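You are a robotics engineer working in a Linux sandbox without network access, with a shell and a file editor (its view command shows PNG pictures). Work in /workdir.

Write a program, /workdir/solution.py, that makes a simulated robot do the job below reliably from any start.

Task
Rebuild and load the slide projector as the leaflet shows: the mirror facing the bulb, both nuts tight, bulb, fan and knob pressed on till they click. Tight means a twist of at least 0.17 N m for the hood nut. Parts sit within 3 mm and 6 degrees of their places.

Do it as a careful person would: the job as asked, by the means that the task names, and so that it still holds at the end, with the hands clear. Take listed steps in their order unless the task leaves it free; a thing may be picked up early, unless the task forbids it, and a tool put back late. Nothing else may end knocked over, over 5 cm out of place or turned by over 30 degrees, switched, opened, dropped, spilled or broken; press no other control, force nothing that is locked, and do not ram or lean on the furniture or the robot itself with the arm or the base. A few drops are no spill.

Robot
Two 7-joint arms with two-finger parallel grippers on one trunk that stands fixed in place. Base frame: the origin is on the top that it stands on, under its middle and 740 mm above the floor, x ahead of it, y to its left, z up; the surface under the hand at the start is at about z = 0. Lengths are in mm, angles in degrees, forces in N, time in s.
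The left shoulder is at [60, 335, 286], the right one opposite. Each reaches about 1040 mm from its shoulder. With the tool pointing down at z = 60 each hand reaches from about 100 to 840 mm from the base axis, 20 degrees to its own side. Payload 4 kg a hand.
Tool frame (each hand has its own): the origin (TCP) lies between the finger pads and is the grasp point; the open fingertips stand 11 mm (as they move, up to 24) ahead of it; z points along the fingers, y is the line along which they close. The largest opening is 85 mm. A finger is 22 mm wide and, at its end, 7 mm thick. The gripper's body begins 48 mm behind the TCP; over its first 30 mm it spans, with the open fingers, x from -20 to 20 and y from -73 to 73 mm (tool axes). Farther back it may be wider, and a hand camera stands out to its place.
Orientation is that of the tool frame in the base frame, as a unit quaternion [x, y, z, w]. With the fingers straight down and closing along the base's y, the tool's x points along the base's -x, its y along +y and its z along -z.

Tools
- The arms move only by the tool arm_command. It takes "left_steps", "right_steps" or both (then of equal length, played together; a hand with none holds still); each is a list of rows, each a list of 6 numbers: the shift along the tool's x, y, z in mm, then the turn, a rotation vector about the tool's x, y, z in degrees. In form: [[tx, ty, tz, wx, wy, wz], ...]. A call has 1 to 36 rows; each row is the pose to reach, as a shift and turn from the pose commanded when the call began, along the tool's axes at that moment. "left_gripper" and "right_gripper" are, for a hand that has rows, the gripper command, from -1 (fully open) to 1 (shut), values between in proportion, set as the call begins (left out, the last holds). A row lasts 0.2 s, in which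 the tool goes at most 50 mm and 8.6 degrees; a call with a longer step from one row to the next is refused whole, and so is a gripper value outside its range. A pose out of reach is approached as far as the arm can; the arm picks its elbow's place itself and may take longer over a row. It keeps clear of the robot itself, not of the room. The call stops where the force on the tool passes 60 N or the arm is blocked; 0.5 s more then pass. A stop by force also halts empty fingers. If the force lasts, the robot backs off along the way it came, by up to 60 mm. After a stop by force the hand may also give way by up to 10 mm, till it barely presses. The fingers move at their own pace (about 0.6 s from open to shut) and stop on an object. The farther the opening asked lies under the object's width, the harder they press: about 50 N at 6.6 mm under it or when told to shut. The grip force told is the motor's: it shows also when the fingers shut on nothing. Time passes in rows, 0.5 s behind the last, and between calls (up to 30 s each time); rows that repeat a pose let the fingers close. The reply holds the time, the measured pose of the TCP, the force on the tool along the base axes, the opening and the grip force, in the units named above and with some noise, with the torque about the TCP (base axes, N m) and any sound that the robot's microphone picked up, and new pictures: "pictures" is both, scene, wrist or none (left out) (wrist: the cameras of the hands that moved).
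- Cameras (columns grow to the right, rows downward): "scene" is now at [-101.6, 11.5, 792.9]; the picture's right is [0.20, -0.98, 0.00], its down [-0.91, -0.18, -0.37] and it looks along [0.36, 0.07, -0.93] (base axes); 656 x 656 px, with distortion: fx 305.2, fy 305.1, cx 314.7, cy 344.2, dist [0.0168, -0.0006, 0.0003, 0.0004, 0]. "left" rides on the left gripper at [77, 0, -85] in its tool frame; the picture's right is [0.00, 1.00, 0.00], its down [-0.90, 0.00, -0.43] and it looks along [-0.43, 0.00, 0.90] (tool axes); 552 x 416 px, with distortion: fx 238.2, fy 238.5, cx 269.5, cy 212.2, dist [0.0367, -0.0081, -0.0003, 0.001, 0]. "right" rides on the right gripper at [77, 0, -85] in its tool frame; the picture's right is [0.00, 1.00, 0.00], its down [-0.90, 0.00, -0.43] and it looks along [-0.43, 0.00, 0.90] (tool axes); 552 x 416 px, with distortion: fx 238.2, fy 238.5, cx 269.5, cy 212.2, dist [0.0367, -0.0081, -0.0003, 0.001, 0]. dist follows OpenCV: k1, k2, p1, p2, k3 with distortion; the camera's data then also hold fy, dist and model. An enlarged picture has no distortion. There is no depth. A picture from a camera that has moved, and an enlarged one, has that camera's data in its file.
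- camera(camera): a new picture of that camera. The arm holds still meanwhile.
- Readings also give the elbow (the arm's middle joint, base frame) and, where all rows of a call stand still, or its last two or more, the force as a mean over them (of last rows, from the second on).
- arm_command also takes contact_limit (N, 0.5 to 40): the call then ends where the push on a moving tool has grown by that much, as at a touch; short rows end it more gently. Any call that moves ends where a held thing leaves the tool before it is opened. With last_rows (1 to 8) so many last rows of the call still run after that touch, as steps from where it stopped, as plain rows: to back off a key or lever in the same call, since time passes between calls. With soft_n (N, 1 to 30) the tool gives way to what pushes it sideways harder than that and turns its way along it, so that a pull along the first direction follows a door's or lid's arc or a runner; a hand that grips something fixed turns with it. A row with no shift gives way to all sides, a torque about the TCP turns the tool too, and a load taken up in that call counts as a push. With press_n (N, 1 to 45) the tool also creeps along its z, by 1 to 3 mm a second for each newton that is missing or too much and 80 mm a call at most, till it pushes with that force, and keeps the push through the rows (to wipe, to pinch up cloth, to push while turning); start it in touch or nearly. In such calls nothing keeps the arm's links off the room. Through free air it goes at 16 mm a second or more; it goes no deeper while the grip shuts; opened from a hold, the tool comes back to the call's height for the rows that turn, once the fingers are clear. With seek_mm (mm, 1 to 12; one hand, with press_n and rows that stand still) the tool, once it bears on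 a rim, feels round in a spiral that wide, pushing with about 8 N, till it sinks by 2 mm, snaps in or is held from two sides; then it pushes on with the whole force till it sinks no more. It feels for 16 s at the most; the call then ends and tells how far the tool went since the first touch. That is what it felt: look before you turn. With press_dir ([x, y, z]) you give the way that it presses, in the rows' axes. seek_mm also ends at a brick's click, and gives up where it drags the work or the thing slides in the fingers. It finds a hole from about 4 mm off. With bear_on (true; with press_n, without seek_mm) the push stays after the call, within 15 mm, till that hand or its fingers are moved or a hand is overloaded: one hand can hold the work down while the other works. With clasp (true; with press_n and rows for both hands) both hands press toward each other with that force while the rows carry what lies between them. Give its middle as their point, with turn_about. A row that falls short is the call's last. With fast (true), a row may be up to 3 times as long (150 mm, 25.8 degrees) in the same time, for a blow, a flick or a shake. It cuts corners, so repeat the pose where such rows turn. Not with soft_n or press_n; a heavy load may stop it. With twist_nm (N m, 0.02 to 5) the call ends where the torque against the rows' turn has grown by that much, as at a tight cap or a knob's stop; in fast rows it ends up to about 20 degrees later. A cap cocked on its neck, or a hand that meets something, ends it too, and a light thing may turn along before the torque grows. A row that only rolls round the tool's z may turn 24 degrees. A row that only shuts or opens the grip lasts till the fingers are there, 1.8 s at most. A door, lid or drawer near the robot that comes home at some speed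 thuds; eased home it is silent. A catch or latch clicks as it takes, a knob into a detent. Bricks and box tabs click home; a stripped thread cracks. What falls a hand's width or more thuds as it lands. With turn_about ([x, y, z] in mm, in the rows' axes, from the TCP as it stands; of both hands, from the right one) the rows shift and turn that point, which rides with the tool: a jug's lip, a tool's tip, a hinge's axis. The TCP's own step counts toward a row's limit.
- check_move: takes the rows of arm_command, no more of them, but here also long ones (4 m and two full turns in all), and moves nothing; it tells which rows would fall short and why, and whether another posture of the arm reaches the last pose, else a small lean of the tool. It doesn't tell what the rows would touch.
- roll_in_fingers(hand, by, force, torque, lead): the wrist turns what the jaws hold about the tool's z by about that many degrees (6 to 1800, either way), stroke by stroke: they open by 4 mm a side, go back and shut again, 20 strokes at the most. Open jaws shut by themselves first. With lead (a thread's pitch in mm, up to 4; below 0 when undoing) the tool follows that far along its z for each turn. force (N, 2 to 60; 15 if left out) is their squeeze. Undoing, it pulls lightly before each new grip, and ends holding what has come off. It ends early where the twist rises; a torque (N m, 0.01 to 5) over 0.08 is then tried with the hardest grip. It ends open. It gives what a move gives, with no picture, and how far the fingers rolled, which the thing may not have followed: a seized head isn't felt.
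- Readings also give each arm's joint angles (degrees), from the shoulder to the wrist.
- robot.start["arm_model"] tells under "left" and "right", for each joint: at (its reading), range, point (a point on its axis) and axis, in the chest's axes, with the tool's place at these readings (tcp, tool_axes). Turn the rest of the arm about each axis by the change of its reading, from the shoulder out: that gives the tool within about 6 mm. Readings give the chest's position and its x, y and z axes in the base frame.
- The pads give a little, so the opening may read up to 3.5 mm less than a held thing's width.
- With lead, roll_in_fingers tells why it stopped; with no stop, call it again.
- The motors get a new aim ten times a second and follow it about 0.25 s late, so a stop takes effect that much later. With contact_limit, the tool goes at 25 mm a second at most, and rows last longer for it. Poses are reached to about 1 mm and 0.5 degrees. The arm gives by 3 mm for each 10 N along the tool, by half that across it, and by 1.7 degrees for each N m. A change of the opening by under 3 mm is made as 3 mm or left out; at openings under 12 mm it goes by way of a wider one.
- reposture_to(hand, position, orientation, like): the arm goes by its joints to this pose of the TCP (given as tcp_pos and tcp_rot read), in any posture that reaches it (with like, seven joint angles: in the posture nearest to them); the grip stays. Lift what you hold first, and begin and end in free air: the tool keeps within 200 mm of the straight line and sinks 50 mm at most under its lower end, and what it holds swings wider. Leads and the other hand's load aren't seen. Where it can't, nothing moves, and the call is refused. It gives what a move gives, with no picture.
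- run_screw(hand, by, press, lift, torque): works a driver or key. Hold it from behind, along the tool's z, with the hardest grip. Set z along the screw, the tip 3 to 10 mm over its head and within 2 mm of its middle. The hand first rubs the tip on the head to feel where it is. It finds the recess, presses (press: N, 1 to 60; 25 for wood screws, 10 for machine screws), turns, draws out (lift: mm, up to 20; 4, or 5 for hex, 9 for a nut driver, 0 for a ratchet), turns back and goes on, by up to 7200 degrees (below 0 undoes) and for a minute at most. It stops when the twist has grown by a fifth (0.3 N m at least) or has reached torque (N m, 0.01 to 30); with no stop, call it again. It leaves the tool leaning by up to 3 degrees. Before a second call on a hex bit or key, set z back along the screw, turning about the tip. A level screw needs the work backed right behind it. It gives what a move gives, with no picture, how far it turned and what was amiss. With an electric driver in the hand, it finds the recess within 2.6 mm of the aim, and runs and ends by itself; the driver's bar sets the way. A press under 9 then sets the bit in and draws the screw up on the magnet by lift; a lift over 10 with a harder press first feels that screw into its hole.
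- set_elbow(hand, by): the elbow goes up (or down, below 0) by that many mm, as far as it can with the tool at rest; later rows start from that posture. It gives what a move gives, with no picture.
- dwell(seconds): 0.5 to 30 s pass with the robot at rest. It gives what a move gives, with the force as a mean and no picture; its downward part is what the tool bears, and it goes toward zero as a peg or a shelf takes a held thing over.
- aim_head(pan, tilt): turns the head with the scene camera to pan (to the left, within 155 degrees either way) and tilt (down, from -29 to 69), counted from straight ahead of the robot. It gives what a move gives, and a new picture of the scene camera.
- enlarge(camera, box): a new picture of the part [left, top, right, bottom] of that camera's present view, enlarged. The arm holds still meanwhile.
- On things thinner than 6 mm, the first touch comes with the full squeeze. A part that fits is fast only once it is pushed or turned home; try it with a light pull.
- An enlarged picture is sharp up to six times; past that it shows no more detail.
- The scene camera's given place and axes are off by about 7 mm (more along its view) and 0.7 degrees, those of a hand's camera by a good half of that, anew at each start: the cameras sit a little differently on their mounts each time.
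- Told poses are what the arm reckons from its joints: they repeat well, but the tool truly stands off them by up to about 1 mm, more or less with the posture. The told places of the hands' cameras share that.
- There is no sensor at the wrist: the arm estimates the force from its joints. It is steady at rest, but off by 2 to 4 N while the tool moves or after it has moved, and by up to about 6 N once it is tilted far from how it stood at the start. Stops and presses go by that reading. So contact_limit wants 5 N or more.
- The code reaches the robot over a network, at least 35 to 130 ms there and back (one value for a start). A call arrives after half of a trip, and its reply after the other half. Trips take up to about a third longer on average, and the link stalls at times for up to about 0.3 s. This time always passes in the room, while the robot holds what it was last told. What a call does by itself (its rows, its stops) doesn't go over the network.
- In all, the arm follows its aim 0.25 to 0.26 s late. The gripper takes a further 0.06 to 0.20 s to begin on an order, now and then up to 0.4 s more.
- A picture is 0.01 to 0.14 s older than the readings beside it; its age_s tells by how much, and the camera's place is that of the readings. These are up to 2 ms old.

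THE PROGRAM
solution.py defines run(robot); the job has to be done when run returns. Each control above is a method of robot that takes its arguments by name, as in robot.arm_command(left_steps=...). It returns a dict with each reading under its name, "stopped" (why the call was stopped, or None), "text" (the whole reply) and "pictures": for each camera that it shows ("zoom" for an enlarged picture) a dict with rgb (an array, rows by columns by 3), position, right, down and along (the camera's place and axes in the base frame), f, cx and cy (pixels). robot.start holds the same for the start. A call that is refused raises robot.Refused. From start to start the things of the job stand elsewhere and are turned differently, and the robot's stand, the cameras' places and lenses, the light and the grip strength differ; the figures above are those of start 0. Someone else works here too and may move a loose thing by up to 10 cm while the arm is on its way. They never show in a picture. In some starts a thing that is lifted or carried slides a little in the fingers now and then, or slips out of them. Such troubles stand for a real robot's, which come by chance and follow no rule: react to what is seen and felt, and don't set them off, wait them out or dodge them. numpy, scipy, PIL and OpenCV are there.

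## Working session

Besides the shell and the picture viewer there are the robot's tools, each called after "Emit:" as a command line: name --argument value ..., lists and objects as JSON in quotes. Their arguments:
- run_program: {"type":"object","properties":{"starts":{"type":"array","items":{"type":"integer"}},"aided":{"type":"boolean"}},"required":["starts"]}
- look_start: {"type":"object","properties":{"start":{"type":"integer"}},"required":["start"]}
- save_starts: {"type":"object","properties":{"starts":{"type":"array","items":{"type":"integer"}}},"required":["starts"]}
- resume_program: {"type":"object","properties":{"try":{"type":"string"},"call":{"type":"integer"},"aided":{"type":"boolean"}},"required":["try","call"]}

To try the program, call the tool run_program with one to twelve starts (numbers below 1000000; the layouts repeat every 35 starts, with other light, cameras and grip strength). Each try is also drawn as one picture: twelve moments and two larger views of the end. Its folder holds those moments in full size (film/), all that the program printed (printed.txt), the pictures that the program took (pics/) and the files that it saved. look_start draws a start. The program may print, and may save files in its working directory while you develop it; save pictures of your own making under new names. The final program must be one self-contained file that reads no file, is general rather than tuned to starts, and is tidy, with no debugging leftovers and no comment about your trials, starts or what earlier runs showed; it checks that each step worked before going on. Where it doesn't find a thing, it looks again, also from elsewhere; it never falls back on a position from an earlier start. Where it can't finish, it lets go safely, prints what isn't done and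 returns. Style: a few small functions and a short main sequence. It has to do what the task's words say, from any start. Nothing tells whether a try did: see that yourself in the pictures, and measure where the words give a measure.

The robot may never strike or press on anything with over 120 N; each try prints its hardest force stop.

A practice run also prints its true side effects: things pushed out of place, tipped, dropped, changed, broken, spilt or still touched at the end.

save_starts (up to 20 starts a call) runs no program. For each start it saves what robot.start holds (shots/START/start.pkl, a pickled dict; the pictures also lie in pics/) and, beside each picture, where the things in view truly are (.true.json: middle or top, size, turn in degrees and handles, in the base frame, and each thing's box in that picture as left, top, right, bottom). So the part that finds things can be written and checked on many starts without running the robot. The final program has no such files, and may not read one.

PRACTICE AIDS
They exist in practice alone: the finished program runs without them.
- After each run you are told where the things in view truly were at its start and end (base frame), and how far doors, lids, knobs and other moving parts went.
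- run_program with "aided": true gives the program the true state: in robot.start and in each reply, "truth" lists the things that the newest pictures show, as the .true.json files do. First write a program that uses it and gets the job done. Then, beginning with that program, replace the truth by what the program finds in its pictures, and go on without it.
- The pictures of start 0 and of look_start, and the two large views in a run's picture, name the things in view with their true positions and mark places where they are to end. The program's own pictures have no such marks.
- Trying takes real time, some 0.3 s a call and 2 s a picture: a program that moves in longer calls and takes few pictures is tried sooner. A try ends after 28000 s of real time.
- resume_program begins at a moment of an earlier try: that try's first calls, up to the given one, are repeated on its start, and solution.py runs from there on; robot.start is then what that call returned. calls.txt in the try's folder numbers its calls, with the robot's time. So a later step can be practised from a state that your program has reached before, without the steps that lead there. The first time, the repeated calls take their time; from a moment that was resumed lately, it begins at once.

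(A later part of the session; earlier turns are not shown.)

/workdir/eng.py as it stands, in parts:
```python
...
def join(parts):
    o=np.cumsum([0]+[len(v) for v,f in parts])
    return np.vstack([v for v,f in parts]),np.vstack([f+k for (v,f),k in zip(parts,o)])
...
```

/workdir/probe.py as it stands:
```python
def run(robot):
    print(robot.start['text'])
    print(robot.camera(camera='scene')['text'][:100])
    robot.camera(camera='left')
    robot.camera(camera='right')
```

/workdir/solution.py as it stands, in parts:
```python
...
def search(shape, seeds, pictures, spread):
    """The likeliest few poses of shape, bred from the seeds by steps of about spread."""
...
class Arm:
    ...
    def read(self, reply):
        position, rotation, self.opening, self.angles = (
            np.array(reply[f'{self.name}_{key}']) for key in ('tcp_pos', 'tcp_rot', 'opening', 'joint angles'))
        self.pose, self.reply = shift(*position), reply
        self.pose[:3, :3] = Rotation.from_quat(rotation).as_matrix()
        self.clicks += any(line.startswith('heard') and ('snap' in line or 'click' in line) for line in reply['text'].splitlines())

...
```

Emit:
resume_program --try "052_start298" --call 306

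```text
start 298: the program ran to its end; ended at 1109 s after 3 calls; force stops 1, the hardest at 60 N; side effects: none; picture: runs/053_start298/film.png
truly, at the start (base frame, mm): projector body middle [256.0, -225.0, 58.0], turned -78.0 degrees; red-framed mirror middle [286.0, 84.0, 29.0], turned -78.0 degrees; condenser lens middle [271.0, 155.0, 29.0], turned -78.0 degrees; green heat filter middle [278.0, 119.0, 29.0], turned -78.0 degrees; condenser lens middle [293.0, 49.0, 29.0], turned -78.0 degrees; lamp hood middle [595.0, 134.0, 40.0], turned 53.0 degrees; projection lens middle [471.0, -592.0, 23.0], turned -14.0 degrees; slide magazine middle [316.0, -528.0, 13.0], turned -97.0 degrees; white photo slide middle [176.0, -567.0, 31.0], turned -123.0 degrees; blue photo slide middle [228.0, -487.0, 31.0], turned -123.0 degrees; yellow photo slide middle [141.0, -621.0, 31.0], turned -123.0 degrees; green photo slide middle [211.0, -513.0, 31.0], turned -123.0 degrees; red photo slide middle [159.0, -594.0, 31.0], turned -123.0 degrees; orange photo slide middle [193.0, -540.0, 31.0], turned -123.0 degrees; projector bulb middle [439.0, -43.0, 9.0], turned 87.0 degrees; orange fan middle [132.0, -15.0, 16.0], turned 85.0 degrees
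truly, at the end (base frame, mm): projector body middle [256.0, -225.0, 58.0], turned -78.0 degrees; condenser lens middle [301.0, -244.0, 63.0], turned -79.0 degrees; lamp hood middle [285.0, -166.0, 80.0], turned -78.0 degrees; projection lens middle [471.0, -592.0, 23.0], turned -14.0 degrees; slide magazine middle [316.0, -528.0, 13.0], turned -97.0 degrees; blue photo slide middle [228.0, -487.0, 31.0], turned -123.0 degrees; focus knob middle [411.0, -682.0, 9.0], turned -86.0 degrees; hood nut middle [300.0, -78.0, 109.0], turned 159.0 degrees; hood nut middle [262.0, -240.0, 109.0], turned 131.0 degrees; lens cradle middle [450.0, -466.0, 8.0], turned -90.0 degrees; leaflet middle [619.0, -250.0, 133.0], turned -90.0 degrees; slide rack middle [185.0, -554.0, 10.0], turned -123.0 degrees; small bulb block middle [355.0, -20.0, 7.0], turned -90.0 degrees
t: 1108.3
left_tcp_pos: [299.7, 599.6, 398.5]
left_tcp_rot: [0.914, 0.407, -0.001, 0.0]
left_force: [0.6, 0.1, -1.9]
left_moment: [0.02, 0.01, -0.03]
left_opening: 31.3
left_finger_force: 0.0
left_joint angles: [-26.4, 6.2, 25.7, 83.6, -2.7, 90.9, 3.9]
left_elbow: [101.0, 357.0, 704.1]
right_tcp_pos: [319.7, -312.5, 268.7]
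right_tcp_rot: [0.746, -0.658, 0.07, -0.07]
right_force: [-0.5, 0.5, 0.4]
right_moment: [0.2, 0.07, -0.02]
right_opening: 36.9
right_finger_force: 0.1
right_joint angles: [133.2, 18.1, 148.7, 126.6, -15.4, 58.9, -60.1]
right_elbow: [-19.0, -221.0, 685.2]
right joints allow a turn about the tool's z of: [190.0, -250.0]
chest position: [-0.1, 0.0, 285.7]
chest axes: [[1.0, 0.0, 0.0], [0.0, 1.0, 0.0], [0.0, 0.0, 1.0]]
head pan, tilt: [-21.9, 59.2]
stops so far: 1, the hardest at 60 N
taken
```

```bash
cd /workdir && cp solution.py probe.py && cp solution_051.py solution.py && wc -l solution.py && ls runs | tail -3 && ls runs/053_start298 runs/053_start298/pics && cat runs/052_start298/pics/$(ls runs/052_start298/pics | grep json | sed -n 40p) | head -c 900
```

```text
1592 solution.py
052_start298
052_start304
053_start298
runs/053_start298:
calls.txt
film
film.png
pics
printed.txt
solution.py

runs/053_start298/pics:
355_scene.json
355_scene.png
356_left.json
356_left.png
357_right.json
357_right.png
{"position": [594.5, 177.1, 216.7], "right": [-0.2851, -0.9585, 0.0002], "down": [-0.5416, 0.1612, 0.8251], "along": [-0.7909, 0.2351, -0.5651], "f": 403.7, "cx": 276.5, "cy": 350.4, "age_s": 0.039}
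```

```bash
cd /workdir && cat > spy_tail.py <<'EOF'


import re as _re
_run = run


class _Spy:
    def __init__(self, robot):
        self.robot, self.start, self.Refused, self.n, self.stops, self.log = robot, robot.start, robot.Refused, 0, '', open('log.txt', 'w')

    def __getattr__(self, name):
        def call(**k):
            import sys
            self.n += 1
            r = getattr(self.robot, name)(**k)
            if name != 'enlarge':
                h = k.get('hand') or ('left' if 'left_steps' in k else 'right')
                f, stack = sys._getframe(1), []
                while f and f.f_code.co_name != 'run':
                    part = f.f_locals.get('part')
                    stack.append(f.f_code.co_name + (f'({part.name})' if f.f_code.co_name == 'bring_home' else '')); f = f.f_back
                opts = {a: b for a, b in k.items() if not a.endswith('steps') and a not in ('hand', 'position', 'orientation', 'like')}
                rows = k.get(h + '_steps')
                extra = [l for l in r['text'].split('\n') if not _re.match(r'(t|left_[\w ]+|right_[\w ]+|chest \w+|head pan, tilt|stops so far|truth):', l) and 'joints allow' not in l]
                line = f"#{self.n} t={r.get('t')} {name} {h} {len(rows) if rows else ''} {np.round(rows[-1], 1) if rows else ''} {opts or ''} -> {r.get(h + '_tcp_pos')} F{r.get(h + '_force')} o{r.get(h + '_opening')} q{r.get(h + '_joint angles')} e{r.get(h + '_elbow')} {str(extra)[:400]} {'<'.join(stack[1:])}"
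                print(line, file=self.log, flush=True)
                stops = ''.join(l for l in r['text'].split('\n') if l.startswith('stops so far'))
                if stops and stops != self.stops and not stops.startswith('stops so far: 0'):
                    print('FORCE STOP', stops, line)
                self.stops = stops or self.stops
            return r
        return call


def run(robot):
    _run(_Spy(robot))
EOF
cat solution_051.py spy_tail.py > solution.py && python3 -c "import ast;ast.parse(open('solution.py').read())" && echo ok
```

```text
ok
```

Emit:
run_program --starts '[298,333,308,343,346,353]' --aided true

```text
start 298: the program ran to its end; ended at 1818 s after 546 calls; force stops 0; side effects: none; picture: runs/054_start298/film.png
truly, at the start (base frame, mm): projector body middle [256.0, -225.0, 58.0], turned -78.0 degrees; red-framed mirror middle [286.0, 84.0, 29.0], turned -78.0 degrees; condenser lens middle [271.0, 155.0, 29.0], turned -78.0 degrees; green heat filter middle [278.0, 119.0, 29.0], turned -78.0 degrees; condenser lens middle [293.0, 49.0, 29.0], turned -78.0 degrees; lamp hood middle [595.0, 134.0, 40.0], turned 53.0 degrees; projection lens middle [471.0, -592.0, 23.0], turned -14.0 degrees; slide magazine middle [316.0, -528.0, 13.0], turned -97.0 degrees; white photo slide middle [176.0, -567.0, 31.0], turned -123.0 degrees; blue photo slide middle [228.0, -487.0, 31.0], turned -123.0 degrees; yellow photo slide middle [141.0, -621.0, 31.0], turned -123.0 degrees; green photo slide middle [211.0, -513.0, 31.0], turned -123.0 degrees; red photo slide middle [159.0, -594.0, 31.0], turned -123.0 degrees; orange photo slide middle [193.0, -540.0, 31.0], turned -123.0 degrees; projector bulb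 middle [439.0, -43.0, 9.0], turned 87.0 degrees; orange fan middle [132.0, -15.0, 16.0], turned 85.0 degrees
truly, at the end (base frame, mm): projector body middle [256.0, -225.0, 58.0], turned -78.0 degrees; lamp hood middle [285.0, -166.0, 80.0], turned -78.0 degrees; projection lens middle [316.0, -316.0, 64.0], turned -78.0 degrees; slide magazine middle [194.0, -202.0, 53.0], turned 102.0 degrees; white photo slide middle [185.0, -158.0, 69.0], turned 102.0 degrees; blue photo slide middle [189.0, -175.0, 69.0], turned 102.0 degrees; yellow photo slide middle [193.0, -193.0, 69.0], turned 102.0 degrees; green photo slide middle [196.0, -210.0, 69.0], turned 102.0 degrees; red photo slide middle [200.0, -228.0, 69.0], turned 102.0 degrees; orange photo slide middle [203.0, -246.0, 69.0], turned 101.0 degrees; projector bulb middle [285.0, -169.0, 63.0], turned 25.0 degrees; focus knob middle [223.0, -334.0, 53.0], turned -25.0 degrees; hood nut middle [262.0, -240.0, 109.0], turned -160.0 degrees; hood nut middle [300.0, -78.0, 109.0], turned 106.0 degrees; slide rack middle [185.0, -553.0, 10.0], turned -123.0 degrees; lens cradle middle [450.0, -466.0, 8.0], turned -90.0 degrees
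bulb: the bulb is not in the fingers

start 333: the program ran to its end; ended at 1748 s after 527 calls; force stops 0; side effects: none; picture: runs/054_start333/film.png
truly, at the start (base frame, mm): projector body middle [256.0, -225.0, 58.0], turned -78.0 degrees; red-framed mirror middle [286.0, 84.0, 29.0], turned -78.0 degrees; condenser lens middle [271.0, 155.0, 29.0], turned -78.0 degrees; green heat filter middle [278.0, 120.0, 29.0], turned -78.0 degrees; condenser lens middle [293.0, 49.0, 29.0], turned -78.0 degrees; lamp hood middle [595.0, 134.0, 40.0], turned 53.0 degrees; projection lens middle [471.0, -592.0, 23.0], turned -14.0 degrees; slide magazine middle [316.0, -528.0, 13.0], turned -97.0 degrees; white photo slide middle [176.0, -567.0, 31.0], turned -123.0 degrees; blue photo slide middle [229.0, -486.0, 31.0], turned -123.0 degrees; yellow photo slide middle [141.0, -621.0, 31.0], turned -123.0 degrees; green photo slide middle [211.0, -513.0, 31.0], turned -123.0 degrees; red photo slide middle [159.0, -594.0, 31.0], turned -123.0 degrees; orange photo slide middle [194.0, -540.0, 31.0], turned -123.0 degrees; projector bulb middle [439.0, -43.0, 9.0], turned 87.0 degrees; orange fan middle [132.0, -15.0, 16.0], turned 85.0 degrees
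truly, at the end (base frame, mm): projector body middle [256.0, -225.0, 58.0], turned -78.0 degrees; red-framed mirror middle [279.0, -142.0, 63.0], turned -78.0 degrees; condenser lens middle [301.0, -243.0, 63.0], turned -78.0 degrees; green heat filter middle [296.0, -220.0, 63.0], turned -79.0 degrees; condenser lens middle [290.0, -197.0, 63.0], turned -78.0 degrees; lamp hood middle [284.0, -166.0, 80.0], turned -78.0 degrees; projection lens middle [316.0, -315.0, 64.0], turned -78.0 degrees; slide magazine middle [194.0, -201.0, 53.0], turned 102.0 degrees; white photo slide middle [185.0, -157.0, 69.0], turned 102.0 degrees; blue photo slide middle [189.0, -174.0, 69.0], turned 102.0 degrees; yellow photo slide middle [193.0, -192.0, 69.0], turned 102.0 degrees; green photo slide middle [196.0, -210.0, 69.0], turned 102.0 degrees; red photo slide middle [200.0, -228.0, 69.0], turned 102.0 degrees; orange photo slide middle [203.0, -245.0, 69.0], turned 102.0 degrees; projector bulb middle [285.0, -169.0, 63.0], turned 21.0 degrees; focus knob middle [223.0, -334.0, 53.0], turned -30.0 degrees

start 308: the program ran to its end; ended at 1837 s after 582 calls; force stops 0; side effects: none; picture: runs/054_start308/film.png
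truly, at the start (base frame, mm): projector body middle [245.0, 81.0, 58.0], turned 166.0 degrees; red-framed mirror middle [307.0, 408.0, 29.0], turned -91.0 degrees; condenser lens middle [308.0, 480.0, 29.0], turned -91.0 degrees; green heat filter middle [307.0, 444.0, 29.0], turned -91.0 degrees; condenser lens middle [306.0, 372.0, 29.0], turned -91.0 degrees; lamp hood middle [511.0, 422.0, 40.0], turned 79.0 degrees; projection lens middle [593.0, -249.0, 23.0], turned 82.0 degrees; slide magazine middle [60.0, -178.0, 13.0], turned 60.0 degrees; white photo slide middle [283.0, -280.0, 31.0], turned -110.0 degrees; blue photo slide middle [316.0, -190.0, 31.0], turned -110.0 degrees; yellow photo slide middle [261.0, -340.0, 31.0], turned -110.0 degrees; green photo slide middle [305.0, -220.0, 31.0], turned -110.0 degrees; red photo slide middle [272.0, -310.0, 31.0], turned -110.0 degrees; orange photo slide middle [294.0, -250.0, 31.0], turned -110.0 degrees; projector bulb middle [238.0, 259.0, 9.0], turned 75.0 degrees; orange fan middle [145.0, 267.0, 16.0], turned -109.0 degrees
truly, at the end (base frame, mm): projector body middle [245.0, 81.0, 58.0], turned 166.0 degrees; red-framed mirror middle [309.0, 24.0, 63.0], turned 166.0 degrees; condenser lens middle [208.0, 48.0, 63.0], turned 166.0 degrees; green heat filter middle [231.0, 43.0, 63.0], turned 166.0 degrees; condenser lens middle [255.0, 37.0, 63.0], turned 166.0 degrees; lamp hood middle [287.0, 29.0, 80.0], turned 166.0 degrees; projection lens middle [137.0, 66.0, 64.0], turned 166.0 degrees; slide magazine middle [293.0, 126.0, 53.0], turned 166.0 degrees; white photo slide middle [337.0, 115.0, 69.0], turned -14.0 degrees; blue photo slide middle [320.0, 119.0, 69.0], turned -14.0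 degrees; yellow photo slide middle [302.0, 123.0, 69.0], turned -14.0 degrees; green photo slide middle [285.0, 128.0, 69.0], turned -14.0 degrees; red photo slide middle [267.0, 132.0, 69.0], turned -14.0 degrees; orange photo slide middle [250.0, 136.0, 69.0], turned -14.0 degrees; projector bulb middle [282.0, 30.0, 63.0], turned 56.0 degrees; focus knob middle [161.0, 158.0, 53.0], turned 160.0 degrees
front nut: the front nut is not in the fingers
lens: the lens is out of reach
lens: the lens is out of reach

start 343: the program ran to its end; ended at 1872 s after 577 calls; force stops 0; side effects: none; picture: runs/054_start343/film.png
truly, at the start (base frame, mm): projector body middle [245.0, 81.0, 58.0], turned 166.0 degrees; red-framed mirror middle [307.0, 408.0, 29.0], turned -91.0 degrees; condenser lens middle [308.0, 480.0, 29.0], turned -91.0 degrees; green heat filter middle [307.0, 444.0, 29.0], turned -91.0 degrees; condenser lens middle [306.0, 372.0, 29.0], turned -91.0 degrees; lamp hood middle [511.0, 422.0, 40.0], turned 79.0 degrees; projection lens middle [593.0, -249.0, 23.0], turned 82.0 degrees; slide magazine middle [60.0, -178.0, 13.0], turned 60.0 degrees; white photo slide middle [283.0, -280.0, 31.0], turned -110.0 degrees; blue photo slide middle [316.0, -190.0, 31.0], turned -110.0 degrees; yellow photo slide middle [261.0, -340.0, 31.0], turned -110.0 degrees; green photo slide middle [305.0, -220.0, 31.0], turned -110.0 degrees; red photo slide middle [272.0, -310.0, 31.0], turned -110.0 degrees; orange photo slide middle [294.0, -250.0, 31.0], turned -110.0 degrees; projector bulb middle [238.0, 259.0, 9.0], turned 75.0 degrees; orange fan middle [145.0, 267.0, 16.0], turned -109.0 degrees
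truly, at the end (base frame, mm): projector body middle [245.0, 81.0, 58.0], turned 166.0 degrees; red-framed mirror middle [309.0, 24.0, 63.0], turned 166.0 degrees; green heat filter middle [231.0, 43.0, 63.0], turned 167.0 degrees; condenser lens middle [208.0, 49.0, 63.0], turned 166.0 degrees; lamp hood middle [286.0, 29.0, 80.0], turned 166.0 degrees; projection lens middle [137.0, 66.0, 64.0], turned 166.0 degrees; slide magazine middle [293.0, 126.0, 53.0], turned 166.0 degrees; white photo slide middle [337.0, 115.0, 69.0], turned -14.0 degrees; blue photo slide middle [320.0, 120.0, 69.0], turned -14.0 degrees; yellow photo slide middle [302.0, 124.0, 69.0], turned -14.0 degrees; green photo slide middle [285.0, 129.0, 69.0], turned -14.0 degrees; red photo slide middle [267.0, 133.0, 69.0], turned -14.0 degrees; orange photo slide middle [250.0, 137.0, 69.0], turned -14.0 degrees; focus knob middle [161.0, 158.0, 53.0], turned -178.0 degrees; hood nut middle [357.0, -24.0, 109.0], turned -130.0 degrees; hood nut middle [229.0, 82.0, 109.0], turned 50.0 degrees
heat filter: it slipped out of the fingers

start 346: the program ran to its end; ended at 1730 s after 521 calls; force stops 0; side effects: none; picture: runs/054_start346/film.png
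truly, at the start (base frame, mm): projector body middle [258.0, 68.0, 58.0], turned 147.0 degrees; red-framed mirror middle [225.0, 341.0, 29.0], turned -118.0 degrees; condenser lens middle [259.0, 405.0, 29.0], turned -118.0 degrees; green heat filter middle [242.0, 373.0, 29.0], turned -118.0 degrees; condenser lens middle [209.0, 309.0, 29.0], turned -118.0 degrees; lamp hood middle [464.0, 351.0, 40.0], turned -91.0 degrees; projection lens middle [421.0, -288.0, 23.0], turned 87.0 degrees; slide magazine middle [239.0, -418.0, 13.0], turned -174.0 degrees; white photo slide middle [186.0, -228.0, 31.0], turned -88.0 degrees; blue photo slide middle [182.0, -132.0, 31.0], turned -88.0 degrees; yellow photo slide middle [188.0, -292.0, 31.0], turned -88.0 degrees; green photo slide middle [184.0, -164.0, 31.0], turned -88.0 degrees; red photo slide middle [187.0, -260.0, 31.0], turned -88.0 degrees; orange photo slide middle [185.0, -196.0, 31.0], turned -88.0 degrees; projector bulb middle [359.0, 389.0, 9.0], turned 103.0 degrees; orange fan middle [638.0, 288.0, 16.0], turned -76.0 degrees
truly, at the end (base frame, mm): projector body middle [258.0, 68.0, 58.0], turned 147.0 degrees; condenser lens middle [212.0, 50.0, 63.0], turned 147.0 degrees; lamp hood middle [280.0, 6.0, 80.0], turned 148.0 degrees; projection lens middle [151.0, 89.0, 64.0], turned 147.0 degrees; slide magazine middle [318.0, 97.0, 53.0], turned 147.0 degrees; white photo slide middle [356.0, 72.0, 69.0], turned 147.0 degrees; blue photo slide middle [342.0, 82.0, 69.0], turned -33.0 degrees; yellow photo slide middle [326.0, 92.0, 69.0], turned -32.0 degrees; green photo slide middle [311.0, 102.0, 69.0], turned -33.0 degrees; red photo slide middle [296.0, 112.0, 69.0], turned -32.0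 degrees; orange photo slide middle [281.0, 121.0, 69.0], turned -32.0 degrees; projector bulb middle [276.0, 9.0, 63.0], turned 23.0 degrees; orange fan middle [333.0, -27.0, 60.0], turned -168.0 degrees; focus knob middle [203.0, 169.0, 53.0], turned 106.0 degrees; hood nut middle [330.0, -66.0, 109.0], turned 124.0 degrees; hood nut middle [243.0, 75.0, 109.0], turned 174.0 degrees

start 353: the program ran to its end; ended at 1621 s after 505 calls; force stops 0; side effects: none; picture: runs/054_start353/film.png
truly, at the start (base frame, mm): projector body middle [230.0, 99.0, 58.0], turned 84.0 degrees; red-framed mirror middle [255.0, 451.0, 29.0], turned -92.0 degrees; condenser lens middle [258.0, 523.0, 29.0], turned -92.0 degrees; green heat filter middle [257.0, 487.0, 29.0], turned -92.0 degrees; condenser lens middle [254.0, 415.0, 29.0], turned -92.0 degrees; lamp hood middle [538.0, 520.0, 40.0], turned 56.0 degrees; projection lens middle [444.0, -38.0, 23.0], turned 1.0 degrees; slide magazine middle [353.0, -156.0, 13.0], turned -105.0 degrees; white photo slide middle [187.0, -192.0, 31.0], turned -75.0 degrees; blue photo slide middle [163.0, -99.0, 31.0], turned -75.0 degrees; yellow photo slide middle [204.0, -254.0, 31.0], turned -75.0 degrees; green photo slide middle [171.0, -130.0, 31.0], turned -75.0 degrees; red photo slide middle [195.0, -223.0, 31.0], turned -75.0 degrees; orange photo slide middle [179.0, -161.0, 31.0], turned -75.0 degrees; projector bulb middle [456.0, 213.0, 9.0], turned -75.0 degrees; orange fan middle [285.0, 319.0, 16.0], turned -43.0 degrees
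truly, at the end (base frame, mm): projector body middle [231.0, 99.0, 58.0], turned 83.0 degrees; red-framed mirror middle [182.0, 28.0, 63.0], turned 83.0 degrees; condenser lens middle [194.0, 131.0, 63.0], turned -97.0 degrees; green heat filter middle [191.0, 107.0, 63.0], turned -97.0 degrees; condenser lens middle [189.0, 83.0, 63.0], turned 83.0 degrees; lamp hood middle [185.0, 50.0, 80.0], turned 83.0 degrees; projection lens middle [202.0, 204.0, 64.0], turned 84.0 degrees; slide magazine middle [283.0, 57.0, 53.0], turned -97.0 degrees; white photo slide middle [278.0, 12.0, 69.0], turned -97.0 degrees; blue photo slide middle [280.0, 29.0, 69.0], turned -97.0 degrees; yellow photo slide middle [282.0, 47.0, 69.0], turned -97.0 degrees; green photo slide middle [284.0, 65.0, 69.0], turned -97.0 degrees; red photo slide middle [286.0, 83.0, 69.0], turned -97.0 degrees; orange photo slide middle [289.0, 101.0, 69.0], turned -97.0 degrees; projector bulb middle [185.0, 56.0, 63.0], turned -24.0 degrees; orange fan middle [178.0, -11.0, 60.0], turned -53.0 degrees
fan: the fan is not in the fingers
```

```bash
cd /workdir && cp solution_051.py solution.py && python3 - <<'EOF'
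import re,glob,numpy as np
rows=[]
for d in sorted(glob.glob('runs/054_*')):
    for l in open(d+'/log.txt'):
        m=re.search(r' F(\[[^\]]*\])',l)
        if m: rows.append((np.linalg.norm(eval(m[1])),d[-3:],l.strip()))
rows.sort(reverse=True)
for f,d,l in rows[:14]:
    print(f'{f:.0f}',d,re.sub(r' q\[.*?\] e\[.*?\]','',l)[:330])
EOF
echo; grep -h "bring_home(lens)" runs/054_start308/log.txt | sed -E 's/ q\[[^]]*\] e\[[^]]*\]//; s/<bring_home.*//' | cut -c1-260 | grep -v -E "swing<go" | head -50
```

```text
9 343 #220 t=611.9 arm_command left 3 [0. 0. 0. 0. 0. 0.] {'left_gripper': 1.0} -> [342.6, 218.5, 23.3] F[3.3, 1.1, 7.8] o46.0 [] rows<grip<take<carry<bring_home(heat filter)<install<rebuild
6 346 #112 t=311.8 arm_command left 11 [ -7.8   0.1 -29.    0.   -0.   -0. ] {'contact_limit': 14} -> [361.7, 389.3, 57.4] F[-0.3, 1.2, -5.7] o17.6 [] rows<move<feel<take<carry<bring_home(bulb)<install<rebuild
6 346 #394 t=1367.0 arm_command left 7 [  0.4   0.  -45.   -0.    0.    0. ]  -> [317.7, 97.2, 124.4] F[-3.9, 2.3, -3.4] o64.0 [] rows<move<reach<let_go<insert<carry<bring_home(magazine)<install<rebuild
6 333 #135 t=387.9 arm_command right 13 [19.2 -0.3 13.8 -0.  -0.4 -0.2] {'contact_limit': 12} -> [302.8, -165.5, 82.5] F[0.0, -0.5, 5.5] o17.7 ["stopped in row 10 (right hand): the force on the tool changed by as much as was asked; the commanded pose now lies on the row's line, as far along as the tool got"] rows<move<feel<lead_in<ins
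5 298 #117 t=338.6 arm_command right 24 [-214.3 -522.4   -3.9   24.    25.9  -13.2] {'right_gripper': 0.2705882352941177} -> [373.4, 218.8, 105.9] F[2.3, -2.6, 4.0] o30.7 [] rows<move<swing<go<take<carry<bring_home(bulb)<install<rebuild
5 346 #230 t=621.1 arm_command left 7 [ -9.4   0.  -44.    0.   -0.    0. ]  -> [209.1, 45.8, 145.6] F[-1.1, 0.8, -4.9] o12.8 [] rows<move<reach<let_go<insert<carry<bring_home(front condenser)<install<rebuild
5 346 #442 t=1494.8 arm_command left 11 [  6.1   0.  -29.4  -0.    0.    0. ] {'contact_limit': 14} -> [187.9, -287.6, 96.8] F[-1.2, 1.5, -4.6] o49.9 [] rows<move<feel<take<carry<bring_home(yellow slide)<install<rebuild
5 343 #149 t=443.7 arm_command left 17 [-1.4 -0.4 30.3 -0.1 -0.2 -0.2] {'contact_limit': 30} -> [283.3, 29.3, 109.9] F[1.2, 0.4, 4.8] o0.0 ['heard: snap', "stopped in row 9 (left hand): the force on the tool changed by as much as was asked; the commanded pose now lies on the row's line, as far along as the tool got"] rows<move<feel<pr
5 346 #451 t=1522.9 arm_command left 7 [  9.5   0.  -44.   -0.   -0.    0. ]  -> [322.4, 95.2, 149.7] F[-3.0, -0.6, -3.9] o56.8 [] rows<move<reach<let_go<insert<carry<bring_home(yellow slide)<install<rebuild
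5 298 #209 t=598.2 arm_command right 20 [ 1.4  0.3 36.4  0.   0.2 -0.3] {'contact_limit': 12} -> [289.7, -195.3, 94.0] F[2.3, -4.0, 1.8] o45.9 ["stopped in row 17 (right hand): the force on the tool changed by as much as was asked; the commanded pose now lies on the row's line, as far along as the tool got"] rows<move<feel<lead_in<ins
5 346 #469 t=1568.8 arm_command left 5 [  0.1   0.  -25.    0.   -0.   -0. ]  -> [309.8, 102.0, 171.7] F[-3.7, 0.6, -3.2] o56.8 [] rows<move<swing<go<inspect<carry<bring_home(green slide)<install<rebuild
5 333 #140 t=401.4 arm_command right 17 [-0.1  0.2 31.2 -0.1 -0.   0.2] {'contact_limit': 16} -> [285.9, -168.6, 111.2] F[-1.9, -1.4, 4.3] o0.0 ["stopped in row 12 (right hand): the force on the tool changed by as much as was asked; the commanded pose now lies on the row's line, as far along as the tool got"] rows<move<feel<press<brin
5 346 #211 t=570.2 arm_command left 7 [ -9.1   0.  -44.1  -0.    0.   -0. ]  -> [230.2, 32.6, 151.9] F[-3.4, 1.8, -2.8] o12.8 [] rows<move<reach<let_go<insert<carry<bring_home(heat filter)<install<rebuild
5 308 #211 t=572.6 arm_command left 20 [-0.2 -0.4 36.5 -0.1  0.1  0.1] {'contact_limit': 12} -> [231.5, 43.5, 105.1] F[-0.3, -2.0, -4.3] o5.9 ["stopped in row 16 (left hand): the force on the tool changed by as much as was asked; the commanded pose now lies on the row's line, as far along as the tool got"] rows<move<feel<lead_in<inser

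#359 t=1243.3 arm_command right 4 [11.   0.2 18.8 -0.3 -0.1  0.4] {'contact_limit': 10} -> [594.7, -235.1, 63.2] F[-0.4, 0.1, 0.7] o60.1 [] rows<move<reach<creep<take<carry
#360 t=1245.1 arm_command right 6 [11.9 -0.1 21.7 -0.1 -0.2  0.2] {'contact_limit': 8} -> [594.6, -234.5, 38.1] F[0.3, 0.3, 0.7] o60.1 [] rows<move<feel<take<carry
#361 t=1246.7 arm_command right 3 [0. 0. 0. 0. 0. 0.] {'right_gripper': 1.0} -> [594.7, -234.5, 38.2] F[0.3, 0.3, 0.8] o46.9 [] rows<grip<take<carry
#362 t=1249.5 arm_command right 11 [-14.9   0.2 -26.   -0.    0.    0. ] {'contact_limit': 14} -> [594.6, -235.0, 69.0] F[2.5, 1.5, -2.5] o46.9 [] rows<move<feel<take<carry
#367 t=1271.5 arm_command right 8 [22.3 -0.9 43.6  0.3  0.1  0.2] {'contact_limit': 10} -> [76.1, 81.5, 88.7] F[0.2, -1.1, -0.3] o46.9 [] rows<move<reach<creep<insert<carry
#369 t=1273.4 arm_command right 3 [ 2.6 -1.   9.2  0.5 -0.2  0.3] {'contact_limit': 10} -> [75.1, 82.5, 79.3] F[0.1, -1.7, 0.0] o46.9 [] rows<move<reach<creep<insert<carry
#370 t=1277.5 arm_command right 17 [ 28.8  -0.  -13.3  -0.2   0.    0.2] {'contact_limit': 8} -> [105.8, 74.1, 80.1] F[-0.3, -1.2, -1.1] o46.9 [] rows<move<feel<lead_in<insert<carry
#371 t=1278.9 arm_command right 3 [0. 0. 0. 0. 0. 0.] {'right_gripper': -0.2682352941176471} -> [105.7, 74.3, 79.7] F[-0.3, -1.3, 0.2] o54.1 [] rows<grip<let_go<insert<carry
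#372 t=1280.9 arm_command right 7 [-19.    0.  -40.8   0.   -0.    0. ]  -> [105.7, 74.2, 124.8] F[0.8, -0.1, -0.8] o54.1 [] rows<move<reach<let_go<insert<carry
#373 t=1282.5 arm_command right 3 [0. 0. 0. 0. 0. 0.] {'right_gripper': -0.4376470588235295} -> [105.7, 74.1, 124.6] F[0.8, -0.1, -0.8] o61.1 [] rows<grip<free_hands
#374 t=1284.7 arm_command right 8 [-40.2   0.  -86.5   0.   -0.    0. ]  -> [105.3, 74.7, 220.4] F[0.2, -1.0, -1.4] o61.1 [] rows<move<free_hands
#390 t=1328.7 arm_command right 3 [0. 0. 0. 0. 0. 0.] {'right_gripper': -1.0} -> [167.9, -51.0, 193.6] F[-0.1, 1.1, 0.5] o84.8 [] rows<grip<free_hands
#391 t=1329.9 arm_command right 3 [ 13.2  -0.1 -22.9   0.    0.    0. ]  -> [168.1, -52.1, 220.6] F[0.1, 0.7, -0.6] o85.1 [] rows<move<free_hands
#412 t=1385.8 arm_command right 20 [-177.2  118.3 -267.4  -27.4   -1.1   68.6]  -> [385.5, -272.3, 336.4] F[-0.9, 2.7, 1.2] o84.8 [] rows<move<swing<park<go<take<carry
#413 t=1390.0 arm_command right 18 [-213.2  193.1 -189.7  -23.4  -13.1   83.6]  -> [299.8, -599.0, 401.0] F[0.2, 1.4, 0.8] o85.1 [] rows<move<swing<park<go<take<carry
#417 t=1401.2 arm_command left 4 [ 8.3  0.7 18.5 -0.3  0.1 -0.4] {'contact_limit': 10} -> [105.8, 74.0, 104.1] F[-0.1, -2.1, 0.3] o60.4 [] rows<move<reach<creep<take<carry
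#418 t=1403.2 arm_command left 7 [10.6 -0.2 23.1  0.   0.1  0.1] {'contact_limit': 8} -> [105.7, 74.0, 78.2] F[-1.3, -2.3, -0.2] o60.4 [] rows<move<feel<take<carry
#419 t=1404.8 arm_command left 3 [0. 0. 0. 0. 0. 0.] {'left_gripper': 1.0} -> [105.7, 74.0, 78.4] F[-1.2, -1.9, -0.2] o46.9 [] rows<grip<take<carry
#420 t=1408.8 arm_command left 17 [-43.6  -0.   20.   -0.    0.   -0. ] {'contact_limit': 14} -> [59.3, 85.0, 79.2] F[-0.3, -2.0, -0.2] o46.9 [] rows<move<feel<take<carry
#423 t=1415.0 arm_command left 8 [22.6  0.4 43.9  0.2 -0.9  0.1] {'contact_limit': 10} -> [77.2, 82.7, 89.6] F[-0.5, -0.9, -0.6] o46.9 [] rows<move<reach<creep<insert<carry
#425 t=1417.0 arm_command left 3 [ 3.   0.4 10.   0.4 -0.   1.1] {'contact_limit': 10} -> [75.2, 82.7, 79.0] F[-1.3, -1.6, -1.0] o46.9 [] rows<move<reach<creep<insert<carry
#426 t=1421.2 arm_command left 18 [ 29.1  -0.4 -14.3   0.1  -0.   -0.2] {'contact_limit': 8} -> [107.2, 74.3, 79.3] F[-1.4, -2.5, -1.8] o46.9 [] rows<move<feel<lead_in<insert<carry
#427 t=1422.6 arm_command left 3 [0. 0. 0. 0. 0. 0.] {'left_gripper': -0.2682352941176471} -> [107.1, 74.3, 79.3] F[-1.4, -1.9, -0.8] o54.1 [] rows<grip<let_go<insert<carry
#428 t=1424.5 arm_command left 7 [-19.4  -0.  -40.6   0.   -0.   -0. ]  -> [107.2, 74.2, 124.1] F[-1.0, -1.1, -0.5] o54.1 [] rows<move<reach<let_go<insert<carry
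#430 t=1429.0 arm_command left 7 [18.2  0.5 37.2 -0.6  0.3  0. ] {'contact_limit': 10} -> [72.1, 83.6, 85.2] F[-0.9, -1.5, 0.7] o30.0 [] rows<move<reach<creep<slide
#431 t=1432.8 arm_command left 21 [ 35.1  -0.1 -16.2   0.3  -0.    0.2] {'contact_limit': 9} -> [94.2, 78.5, 85.8] F[-2.2, -0.6, 0.8] o30.0 ["stopped in row 16 (left hand): the force on the tool changed by as much as was asked; the commanded pose now lies on t
#432 t=1435.0 arm_command left 8 [-23.5   0.  -38.7   0.   -0.   -0. ]  -> [89.5, 79.6, 130.3] F[-0.3, -1.6, -0.7] o30.0 [] rows<move<reach<slide
```

```bash
cd /workdir && cat t72.py | head -60; grep -n "def grips" -A16 src/*.py | cut -d: -f2- | cut -c1-170; grep -n "lens" src/d_things.py | cut -c1-200; grep -n "class Seat" -A42 src/d_things.py | cut -c1-170
```

```text
from t12 import *
for s in (0,5,28,16):
    b,t=layout(s)
    for part,seat in t.seats.items():
        part.put(seat.pose(),seat.base)
        if part is t.lens: break
    arm,tool=b.easiest(t.lens,[seat.pose(g) for g in (22,0)],RIM_PUSHES)
    T=inv(t.body.pose)@shift(*seat.way*-22)@tool
    tip=fingertip(30)
    print(s,arm.name,'z',T[:3,2],'y',T[:3,1],'corners',apply(T,[[11,15,tip],[-11,15,tip]]),'edge up',apply(T,[[11,15,tip-26],[-11,15,tip-26]]))
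63:def grips(width, across, heights, tilts=LEANS, yaws=(0,), rolls=(0,), cost=0, centre=(0, 0, 0)):
src/d_things.py-64-    """Grips whose fingertips reach as deep as they can within across of an axis through centre and between two heights."""
src/d_things.py-65-    found = []

src/d_things.py-67-        way = down(0, tilt)[[0, 2], 2].round(3)
:-1])) + [0, np.mean(heights)]
src/d_things.py-69-        tips = shift(*centre) @ turn(x=roll) @ turn(z=yaw) @ shift(x, 0, z) @ down(0, tilt)
src/d_things.py-70-        found.append(Grip(tips @ shift(z=-fingertip(width)), width, cost))
src/d_things.py-71-    return found
src/d_things.py-72-
src/d_things.py-73-

src/d_things.py-75-    return [*angles, *(-angle for angle in angles)]
src/d_things.py-76-
src/d_things.py-77-

 upright, and tipped over by each of these turns."""
167:        self.lens = Thing('lens', LENS, LENS_GRIPS, [shift(z=22.9) @ turn(y=85.3)], ROUND, pace=12)
176:                      Thing('stand', STAND, spins=ROUND), self.fan, self.lens, self.bulb, *self.nuts, self.knob]
190:            self.lens: Seat(body, shift(100.2, AXIS, 65) @ ALONG_X, 44, out=(1, 0, 0), short=16, force=8, finish='slide'),
83:class Seat:
84-    """A place for a part on a base. It goes in by depth, against the direction out, and is let go short of the end.
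85-
86-    A part with a finish has to be made fast there: by a 'push', a 'click', a 'twist' or a 'slide'.
87-    """
88-
89-    def __init__(self, base, local, depth, out=(0, 0, 1), short=0, force=12, finish=None):
90-        self.base, self.local, self.out, self.short, self.force, self.finish = base, local, np.array(out), short, force, finish
91-        self.entry, self.entered, self.upright = depth + 4, max(depth - 5, (depth + short) / 2), out[2] > 0
92-
93-    def pose(self, gap=0):
94-        return (self.base.pose if self.base else np.eye(4)) @ shift(*self.out * gap) @ self.local
95-
96-    @property
97-    def way(self):
98-        """The direction out, in the base frame."""
99-        return (self.pose(1) - self.pose())[:3, 3]
100-
101-    def gap(self, pose):
102-        """How far a part at pose is from being all the way in."""
103-        return (pose - self.pose())[:3, 3] @ self.way
104-
105-    def landing(self, gap):
106-        """Where a part comes to rest that is let go at gap."""
107-        if self.finish == 'twist':
108-            return self.pose(self.short)
109-        return self.pose(gap * (gap > self.short + 2 or not self.upright))
110-
111-    def holds(self, part):
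112-        """Whether the part is here for good."""
113-        return part.base is self.base and self.gap(part.pose) < 2 and (part.fast or not self.finish)
114-
115-
116-def flat_part(name, shape, face_heights, spins, marks=None):
117-    """A slide or an optic, to be held by its edges or its faces, or picked up where it lies flat."""
118-    half, size = shape.corners[:, 0].max(), np.ptp(shape.corners[:, 1])
119-    ways, rolls = 2 if spins is ROLLS else 1, range(0, 360, 90) if spins is EITHER_WAY else [0]
120-    holds = grips(size, 11, (size / 2 - 14, 40), yaws=(0, 180)[:ways], cost=half / 3)
121-    for cost, height in enumerate(face_heights):
122-        holds += grips(2 * half, 11, (height, 40), yaws=(90, -90)[:ways], cost=cost + 9 - 3 * half)
123-    holds += grips(size, half + 1, (1, 21), both_ways(30, 45, 60, 75, 90), (0, 180)[:ways], rolls, cost=4)
124-    return Thing(name, shape, holds, [shift(z=half) @ turn(y=way) for way in (90, -90)[:ways]], spins, SQUARELY, marks)
125-
```

```bash
cd /workdir && cp probe.py solution.py && cat > solution.py <<'EOF'
def run(robot):
    print('\n'.join(l for l in robot.start['text'].splitlines() if not l.startswith(('chest', 'head'))))
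EOF
cp solution.py probe.py
```

```text
(no output)
```

Emit:
resume_program --try "052_start298" --call 201

```text
start 298: the program ran to its end; ended at 530 s after 0 calls; force stops 1, the hardest at 60 N; side effects: none; picture: runs/055_start298/film.png
truly, at the start (base frame, mm): projector body middle [256.0, -225.0, 58.0], turned -78.0 degrees; red-framed mirror middle [286.0, 84.0, 29.0], turned -78.0 degrees; condenser lens middle [271.0, 155.0, 29.0], turned -78.0 degrees; green heat filter middle [278.0, 119.0, 29.0], turned -78.0 degrees; condenser lens middle [293.0, 49.0, 29.0], turned -78.0 degrees; lamp hood middle [595.0, 134.0, 40.0], turned 53.0 degrees; projection lens middle [471.0, -592.0, 23.0], turned -14.0 degrees; slide magazine middle [316.0, -528.0, 13.0], turned -97.0 degrees; white photo slide middle [176.0, -567.0, 31.0], turned -123.0 degrees; blue photo slide middle [228.0, -487.0, 31.0], turned -123.0 degrees; yellow photo slide middle [141.0, -621.0, 31.0], turned -123.0 degrees; green photo slide middle [211.0, -513.0, 31.0], turned -123.0 degrees; red photo slide middle [159.0, -594.0, 31.0], turned -123.0 degrees; orange photo slide middle [193.0, -540.0, 31.0], turned -123.0 degrees; projector bulb middle [439.0, -43.0, 9.0], turned 87.0 degrees; orange fan middle [132.0, -15.0, 16.0], turned 85.0 degrees
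truly, at the end (base frame, mm): projector body middle [256.0, -225.0, 58.0], turned -78.0 degrees; red-framed mirror middle [279.0, -142.0, 63.0], turned -78.0 degrees; condenser lens middle [290.0, -197.0, 63.0], turned -78.0 degrees; green heat filter middle [296.0, -220.0, 68.0], turned -79.0 degrees; condenser lens middle [292.0, 49.0, 29.0], turned -78.0 degrees; lamp hood middle [595.0, 134.0, 40.0], turned 53.0 degrees; projection lens middle [471.0, -592.0, 23.0], turned -14.0 degrees; slide magazine middle [316.0, -528.0, 13.0], turned -97.0 degrees; blue photo slide middle [228.0, -487.0, 31.0], turned -123.0 degrees; yellow photo slide middle [141.0, -621.0, 31.0], turned -123.0 degrees; green photo slide middle [211.0, -513.0, 31.0], turned -123.0 degrees; orange photo slide middle [193.0, -540.0, 31.0], turned -123.0 degrees; projector bulb middle [285.0, -169.0, 63.0], turned 24.0 degrees; orange fan middle [271.0, -104.0, 60.0], turned 57.0 degrees; hood nut middle [419.0, -334.0, 7.0], turned 100.0 degrees; small bulb block middle [355.0, -20.0, 7.0], turned -90.0 degrees
t: 530.3
left_tcp_pos: [300.6, 600.2, 400.7]
left_tcp_rot: [0.913, 0.408, 0.0, -0.001]
left_force: [0.8, -0.2, -0.6]
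left_mean force: [0.79, -0.3, -0.52]
left_moment: [0.09, -0.06, 0.12]
left_opening: 52.7
left_finger_force: 0.1
left_joint angles: [-24.2, 6.4, 28.2, 83.1, -2.9, 91.3, 4.0]
left_elbow: [102.9, 356.0, 703.8]
right_tcp_pos: [294.9, -220.7, 109.6]
right_tcp_rot: [0.995, 0.098, -0.001, -0.007]
right_force: [0.4, 0.2, 0.7]
right_mean force: [0.25, 0.16, 0.64]
right_moment: [0.15, 0.05, -0.01]
right_opening: 12.7
right_finger_force: 0.2
right_joint angles: [23.2, 14.4, -0.6, 136.3, -1.3, 29.2, -11.5]
right_elbow: [159.1, -294.0, 693.1]
right joints allow a turn about the tool's z of: [260.0, -290.0]
stops so far: 1, the hardest at 60 N
```

```bash
cd /workdir && cp solution_051.py solution.py; cat t12.py | head -50
```

```text
from devv import *
exec(open('src/f_job.py').read())
R=[]
HOOKS['plan']=lambda n,tot,first,arm,grip,seat: R.append(f'{n[:6]}:{tot:.1f}{arm[0]}{grip}'+('*' if seat else ''))
class Rob: start={f'{h}_{k}':v for h in('left','right') for k,v in dict(tcp_pos=[0,0,0],tcp_rot=[0,0,0,1],force=[0,0,0],opening=85).items()}|{'text':'','left_joint angles':[0]*7,'right_joint angles':[0]*7}
def layout(s):
    b=Fitter(Rob); t=b.table; by={x.name:x for x in (*t.loose,*t.optics,*t.slides)}
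    for n,(ba,l) in pickle.load(open(f'tmp/lay{s}.pkl','rb')).items(): by[n].base,by[n].local=by.get(ba),l
    t.leaflet.put(pickle.load(open(f'tmp/layout{s}.pkl','rb'))['leaflet'][1])
    t.low,t.high=np.array([-50,-550]),np.array([730,690])
    for a in b.arms: a.pose=a.rest
    m=t.optics[0]
    if s<24 and m.pose[1,0]>0: m.local=m.local@turn(z=180)
    return b,t
def route(b,part):
    t=b.table; seat=t.seats[part]
    try:
        for _ in range(5):
            arm,grip,s,s0,s1=b.plan(part); part.put(s.pose(),s.base)
            if s is seat: break
    except (Trouble,TypeError): pass
    part.put(seat.pose(),seat.base)
if __name__=='__main__':
  for s in map(int,sys.argv[1:]):
    b,t=layout(s); R.clear(); t0=time.process_time()
    relief=Relief(union(x.shape.moved(x.pose) for x in (t.trunk,t.body,t.leaflet)))
    nv=[sum(bool(b.views(arm,apply(t.body.pose,[0,0,50]),d,[tu],[ti,-ti,ti+15,ti-15],relief)) for tu,d,ti in ((-100, 400, 10), (-100, 250, -10), (0, 330, 25), (0, 250, 0), (100, 250, 10), (100, 400, -10))) for arm in b.arms]
    for part,seat in t.seats.items():
        route(b,part)
        try:
            top=part.shape.corners[:,2].max()
            if seat.finish=='twist': b.easiest(part, [part.pose], grips(24.5, 11, (6.5, 30), [0], range(0, 360, 15)))
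            elif seat.finish=='slide':
                arm,tool=b.easiest(part,[part.pose@shift(z=z) for z in (20,4)],[Grip(spin @ way.tool, way.width, 0) for way in part.grips for spin in part.spins]); R.append(f'SLIDE{arm.name[0]}{tool[2,2]:.2f}')
            else: b.easiest(part,[part.pose@shift(z=top)],PUSHES)
        except Trouble: R.append('NOPRESS')
    print(s,nv,*R,round(time.process_time()-t0),flush=True)
```

```bash
cd /workdir && cp probe.py solution.py
```

```text
(no output)
```

Emit:
resume_program --try "052_start298" --call 91

```text
start 298: the program ran to its end; ended at 244 s after 0 calls; force stops 0; side effects: none; picture: runs/056_start298/film.png
truly, at the start (base frame, mm): projector body middle [256.0, -225.0, 58.0], turned -78.0 degrees; red-framed mirror middle [286.0, 84.0, 29.0], turned -78.0 degrees; condenser lens middle [271.0, 155.0, 29.0], turned -78.0 degrees; green heat filter middle [278.0, 119.0, 29.0], turned -78.0 degrees; condenser lens middle [293.0, 49.0, 29.0], turned -78.0 degrees; lamp hood middle [595.0, 134.0, 40.0], turned 53.0 degrees; projection lens middle [471.0, -592.0, 23.0], turned -14.0 degrees; slide magazine middle [316.0, -528.0, 13.0], turned -97.0 degrees; white photo slide middle [176.0, -567.0, 31.0], turned -123.0 degrees; blue photo slide middle [228.0, -487.0, 31.0], turned -123.0 degrees; yellow photo slide middle [141.0, -621.0, 31.0], turned -123.0 degrees; green photo slide middle [211.0, -513.0, 31.0], turned -123.0 degrees; red photo slide middle [159.0, -594.0, 31.0], turned -123.0 degrees; orange photo slide middle [193.0, -540.0, 31.0], turned -123.0 degrees; projector bulb middle [439.0, -43.0, 9.0], turned 87.0 degrees; orange fan middle [132.0, -15.0, 16.0], turned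 85.0 degrees
truly, at the end (base frame, mm): projector body middle [256.0, -225.0, 58.0], turned -78.0 degrees; red-framed mirror middle [286.0, 84.0, 29.0], turned -78.0 degrees; condenser lens middle [271.0, 155.0, 29.0], turned -78.0 degrees; green heat filter middle [278.0, 119.0, 29.0], turned -78.0 degrees; condenser lens middle [293.0, 49.0, 29.0], turned -78.0 degrees; lamp hood middle [595.0, 134.0, 40.0], turned 53.0 degrees; projection lens middle [471.0, -592.0, 23.0], turned -14.0 degrees; slide magazine middle [316.0, -528.0, 13.0], turned -97.0 degrees; white photo slide middle [176.0, -567.0, 31.0], turned -123.0 degrees; blue photo slide middle [228.0, -487.0, 31.0], turned -123.0 degrees; yellow photo slide middle [141.0, -621.0, 31.0], turned -123.0 degrees; green photo slide middle [211.0, -513.0, 31.0], turned -123.0 degrees; red photo slide middle [159.0, -594.0, 31.0], turned -123.0 degrees; orange photo slide middle [193.0, -540.0, 31.0], turned -123.0 degrees; projector bulb middle [439.0, -43.0, 9.0], turned 87.0 degrees; orange fan middle [271.0, -104.0, 60.0], turned 57.0 degrees
t: 244.1
left_tcp_pos: [270.9, -103.5, 100.2]
left_tcp_rot: [0.774, -0.633, 0.0, 0.002]
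left_force: [-0.4, 0.0, -0.4]
left_moment: [-0.12, -0.19, -0.02]
left_opening: 0.0
left_finger_force: 33.0
left_joint angles: [50.0, 38.9, -21.6, 95.7, 17.5, 48.7, -0.3]
left_elbow: [233.0, 133.0, 615.1]
right_tcp_pos: [299.8, -599.4, 400.2]
right_tcp_rot: [0.914, -0.405, 0.0, 0.001]
right_force: [0.3, 0.6, 1.2]
right_moment: [0.07, 0.12, -0.14]
right_opening: 85.2
right_finger_force: 0.1
right_joint angles: [-78.4, 8.6, -35.9, 81.7, 5.2, 91.2, -4.9]
right_elbow: [65.0, -390.0, 702.2]
left joints allow a turn about the tool's z of: [210.0, -240.0]
heard: snap
stopped in row 9 (left hand): the force on the tool changed by as much as was asked; the commanded pose now lies on the row's line, as far along as the tool got
```

```bash
cd /workdir && cp solution_051.py solution.py
```

```text
(no output)
```

```bash
cd /workdir && cp probe.py solution.py
```

```text
(no output)
```

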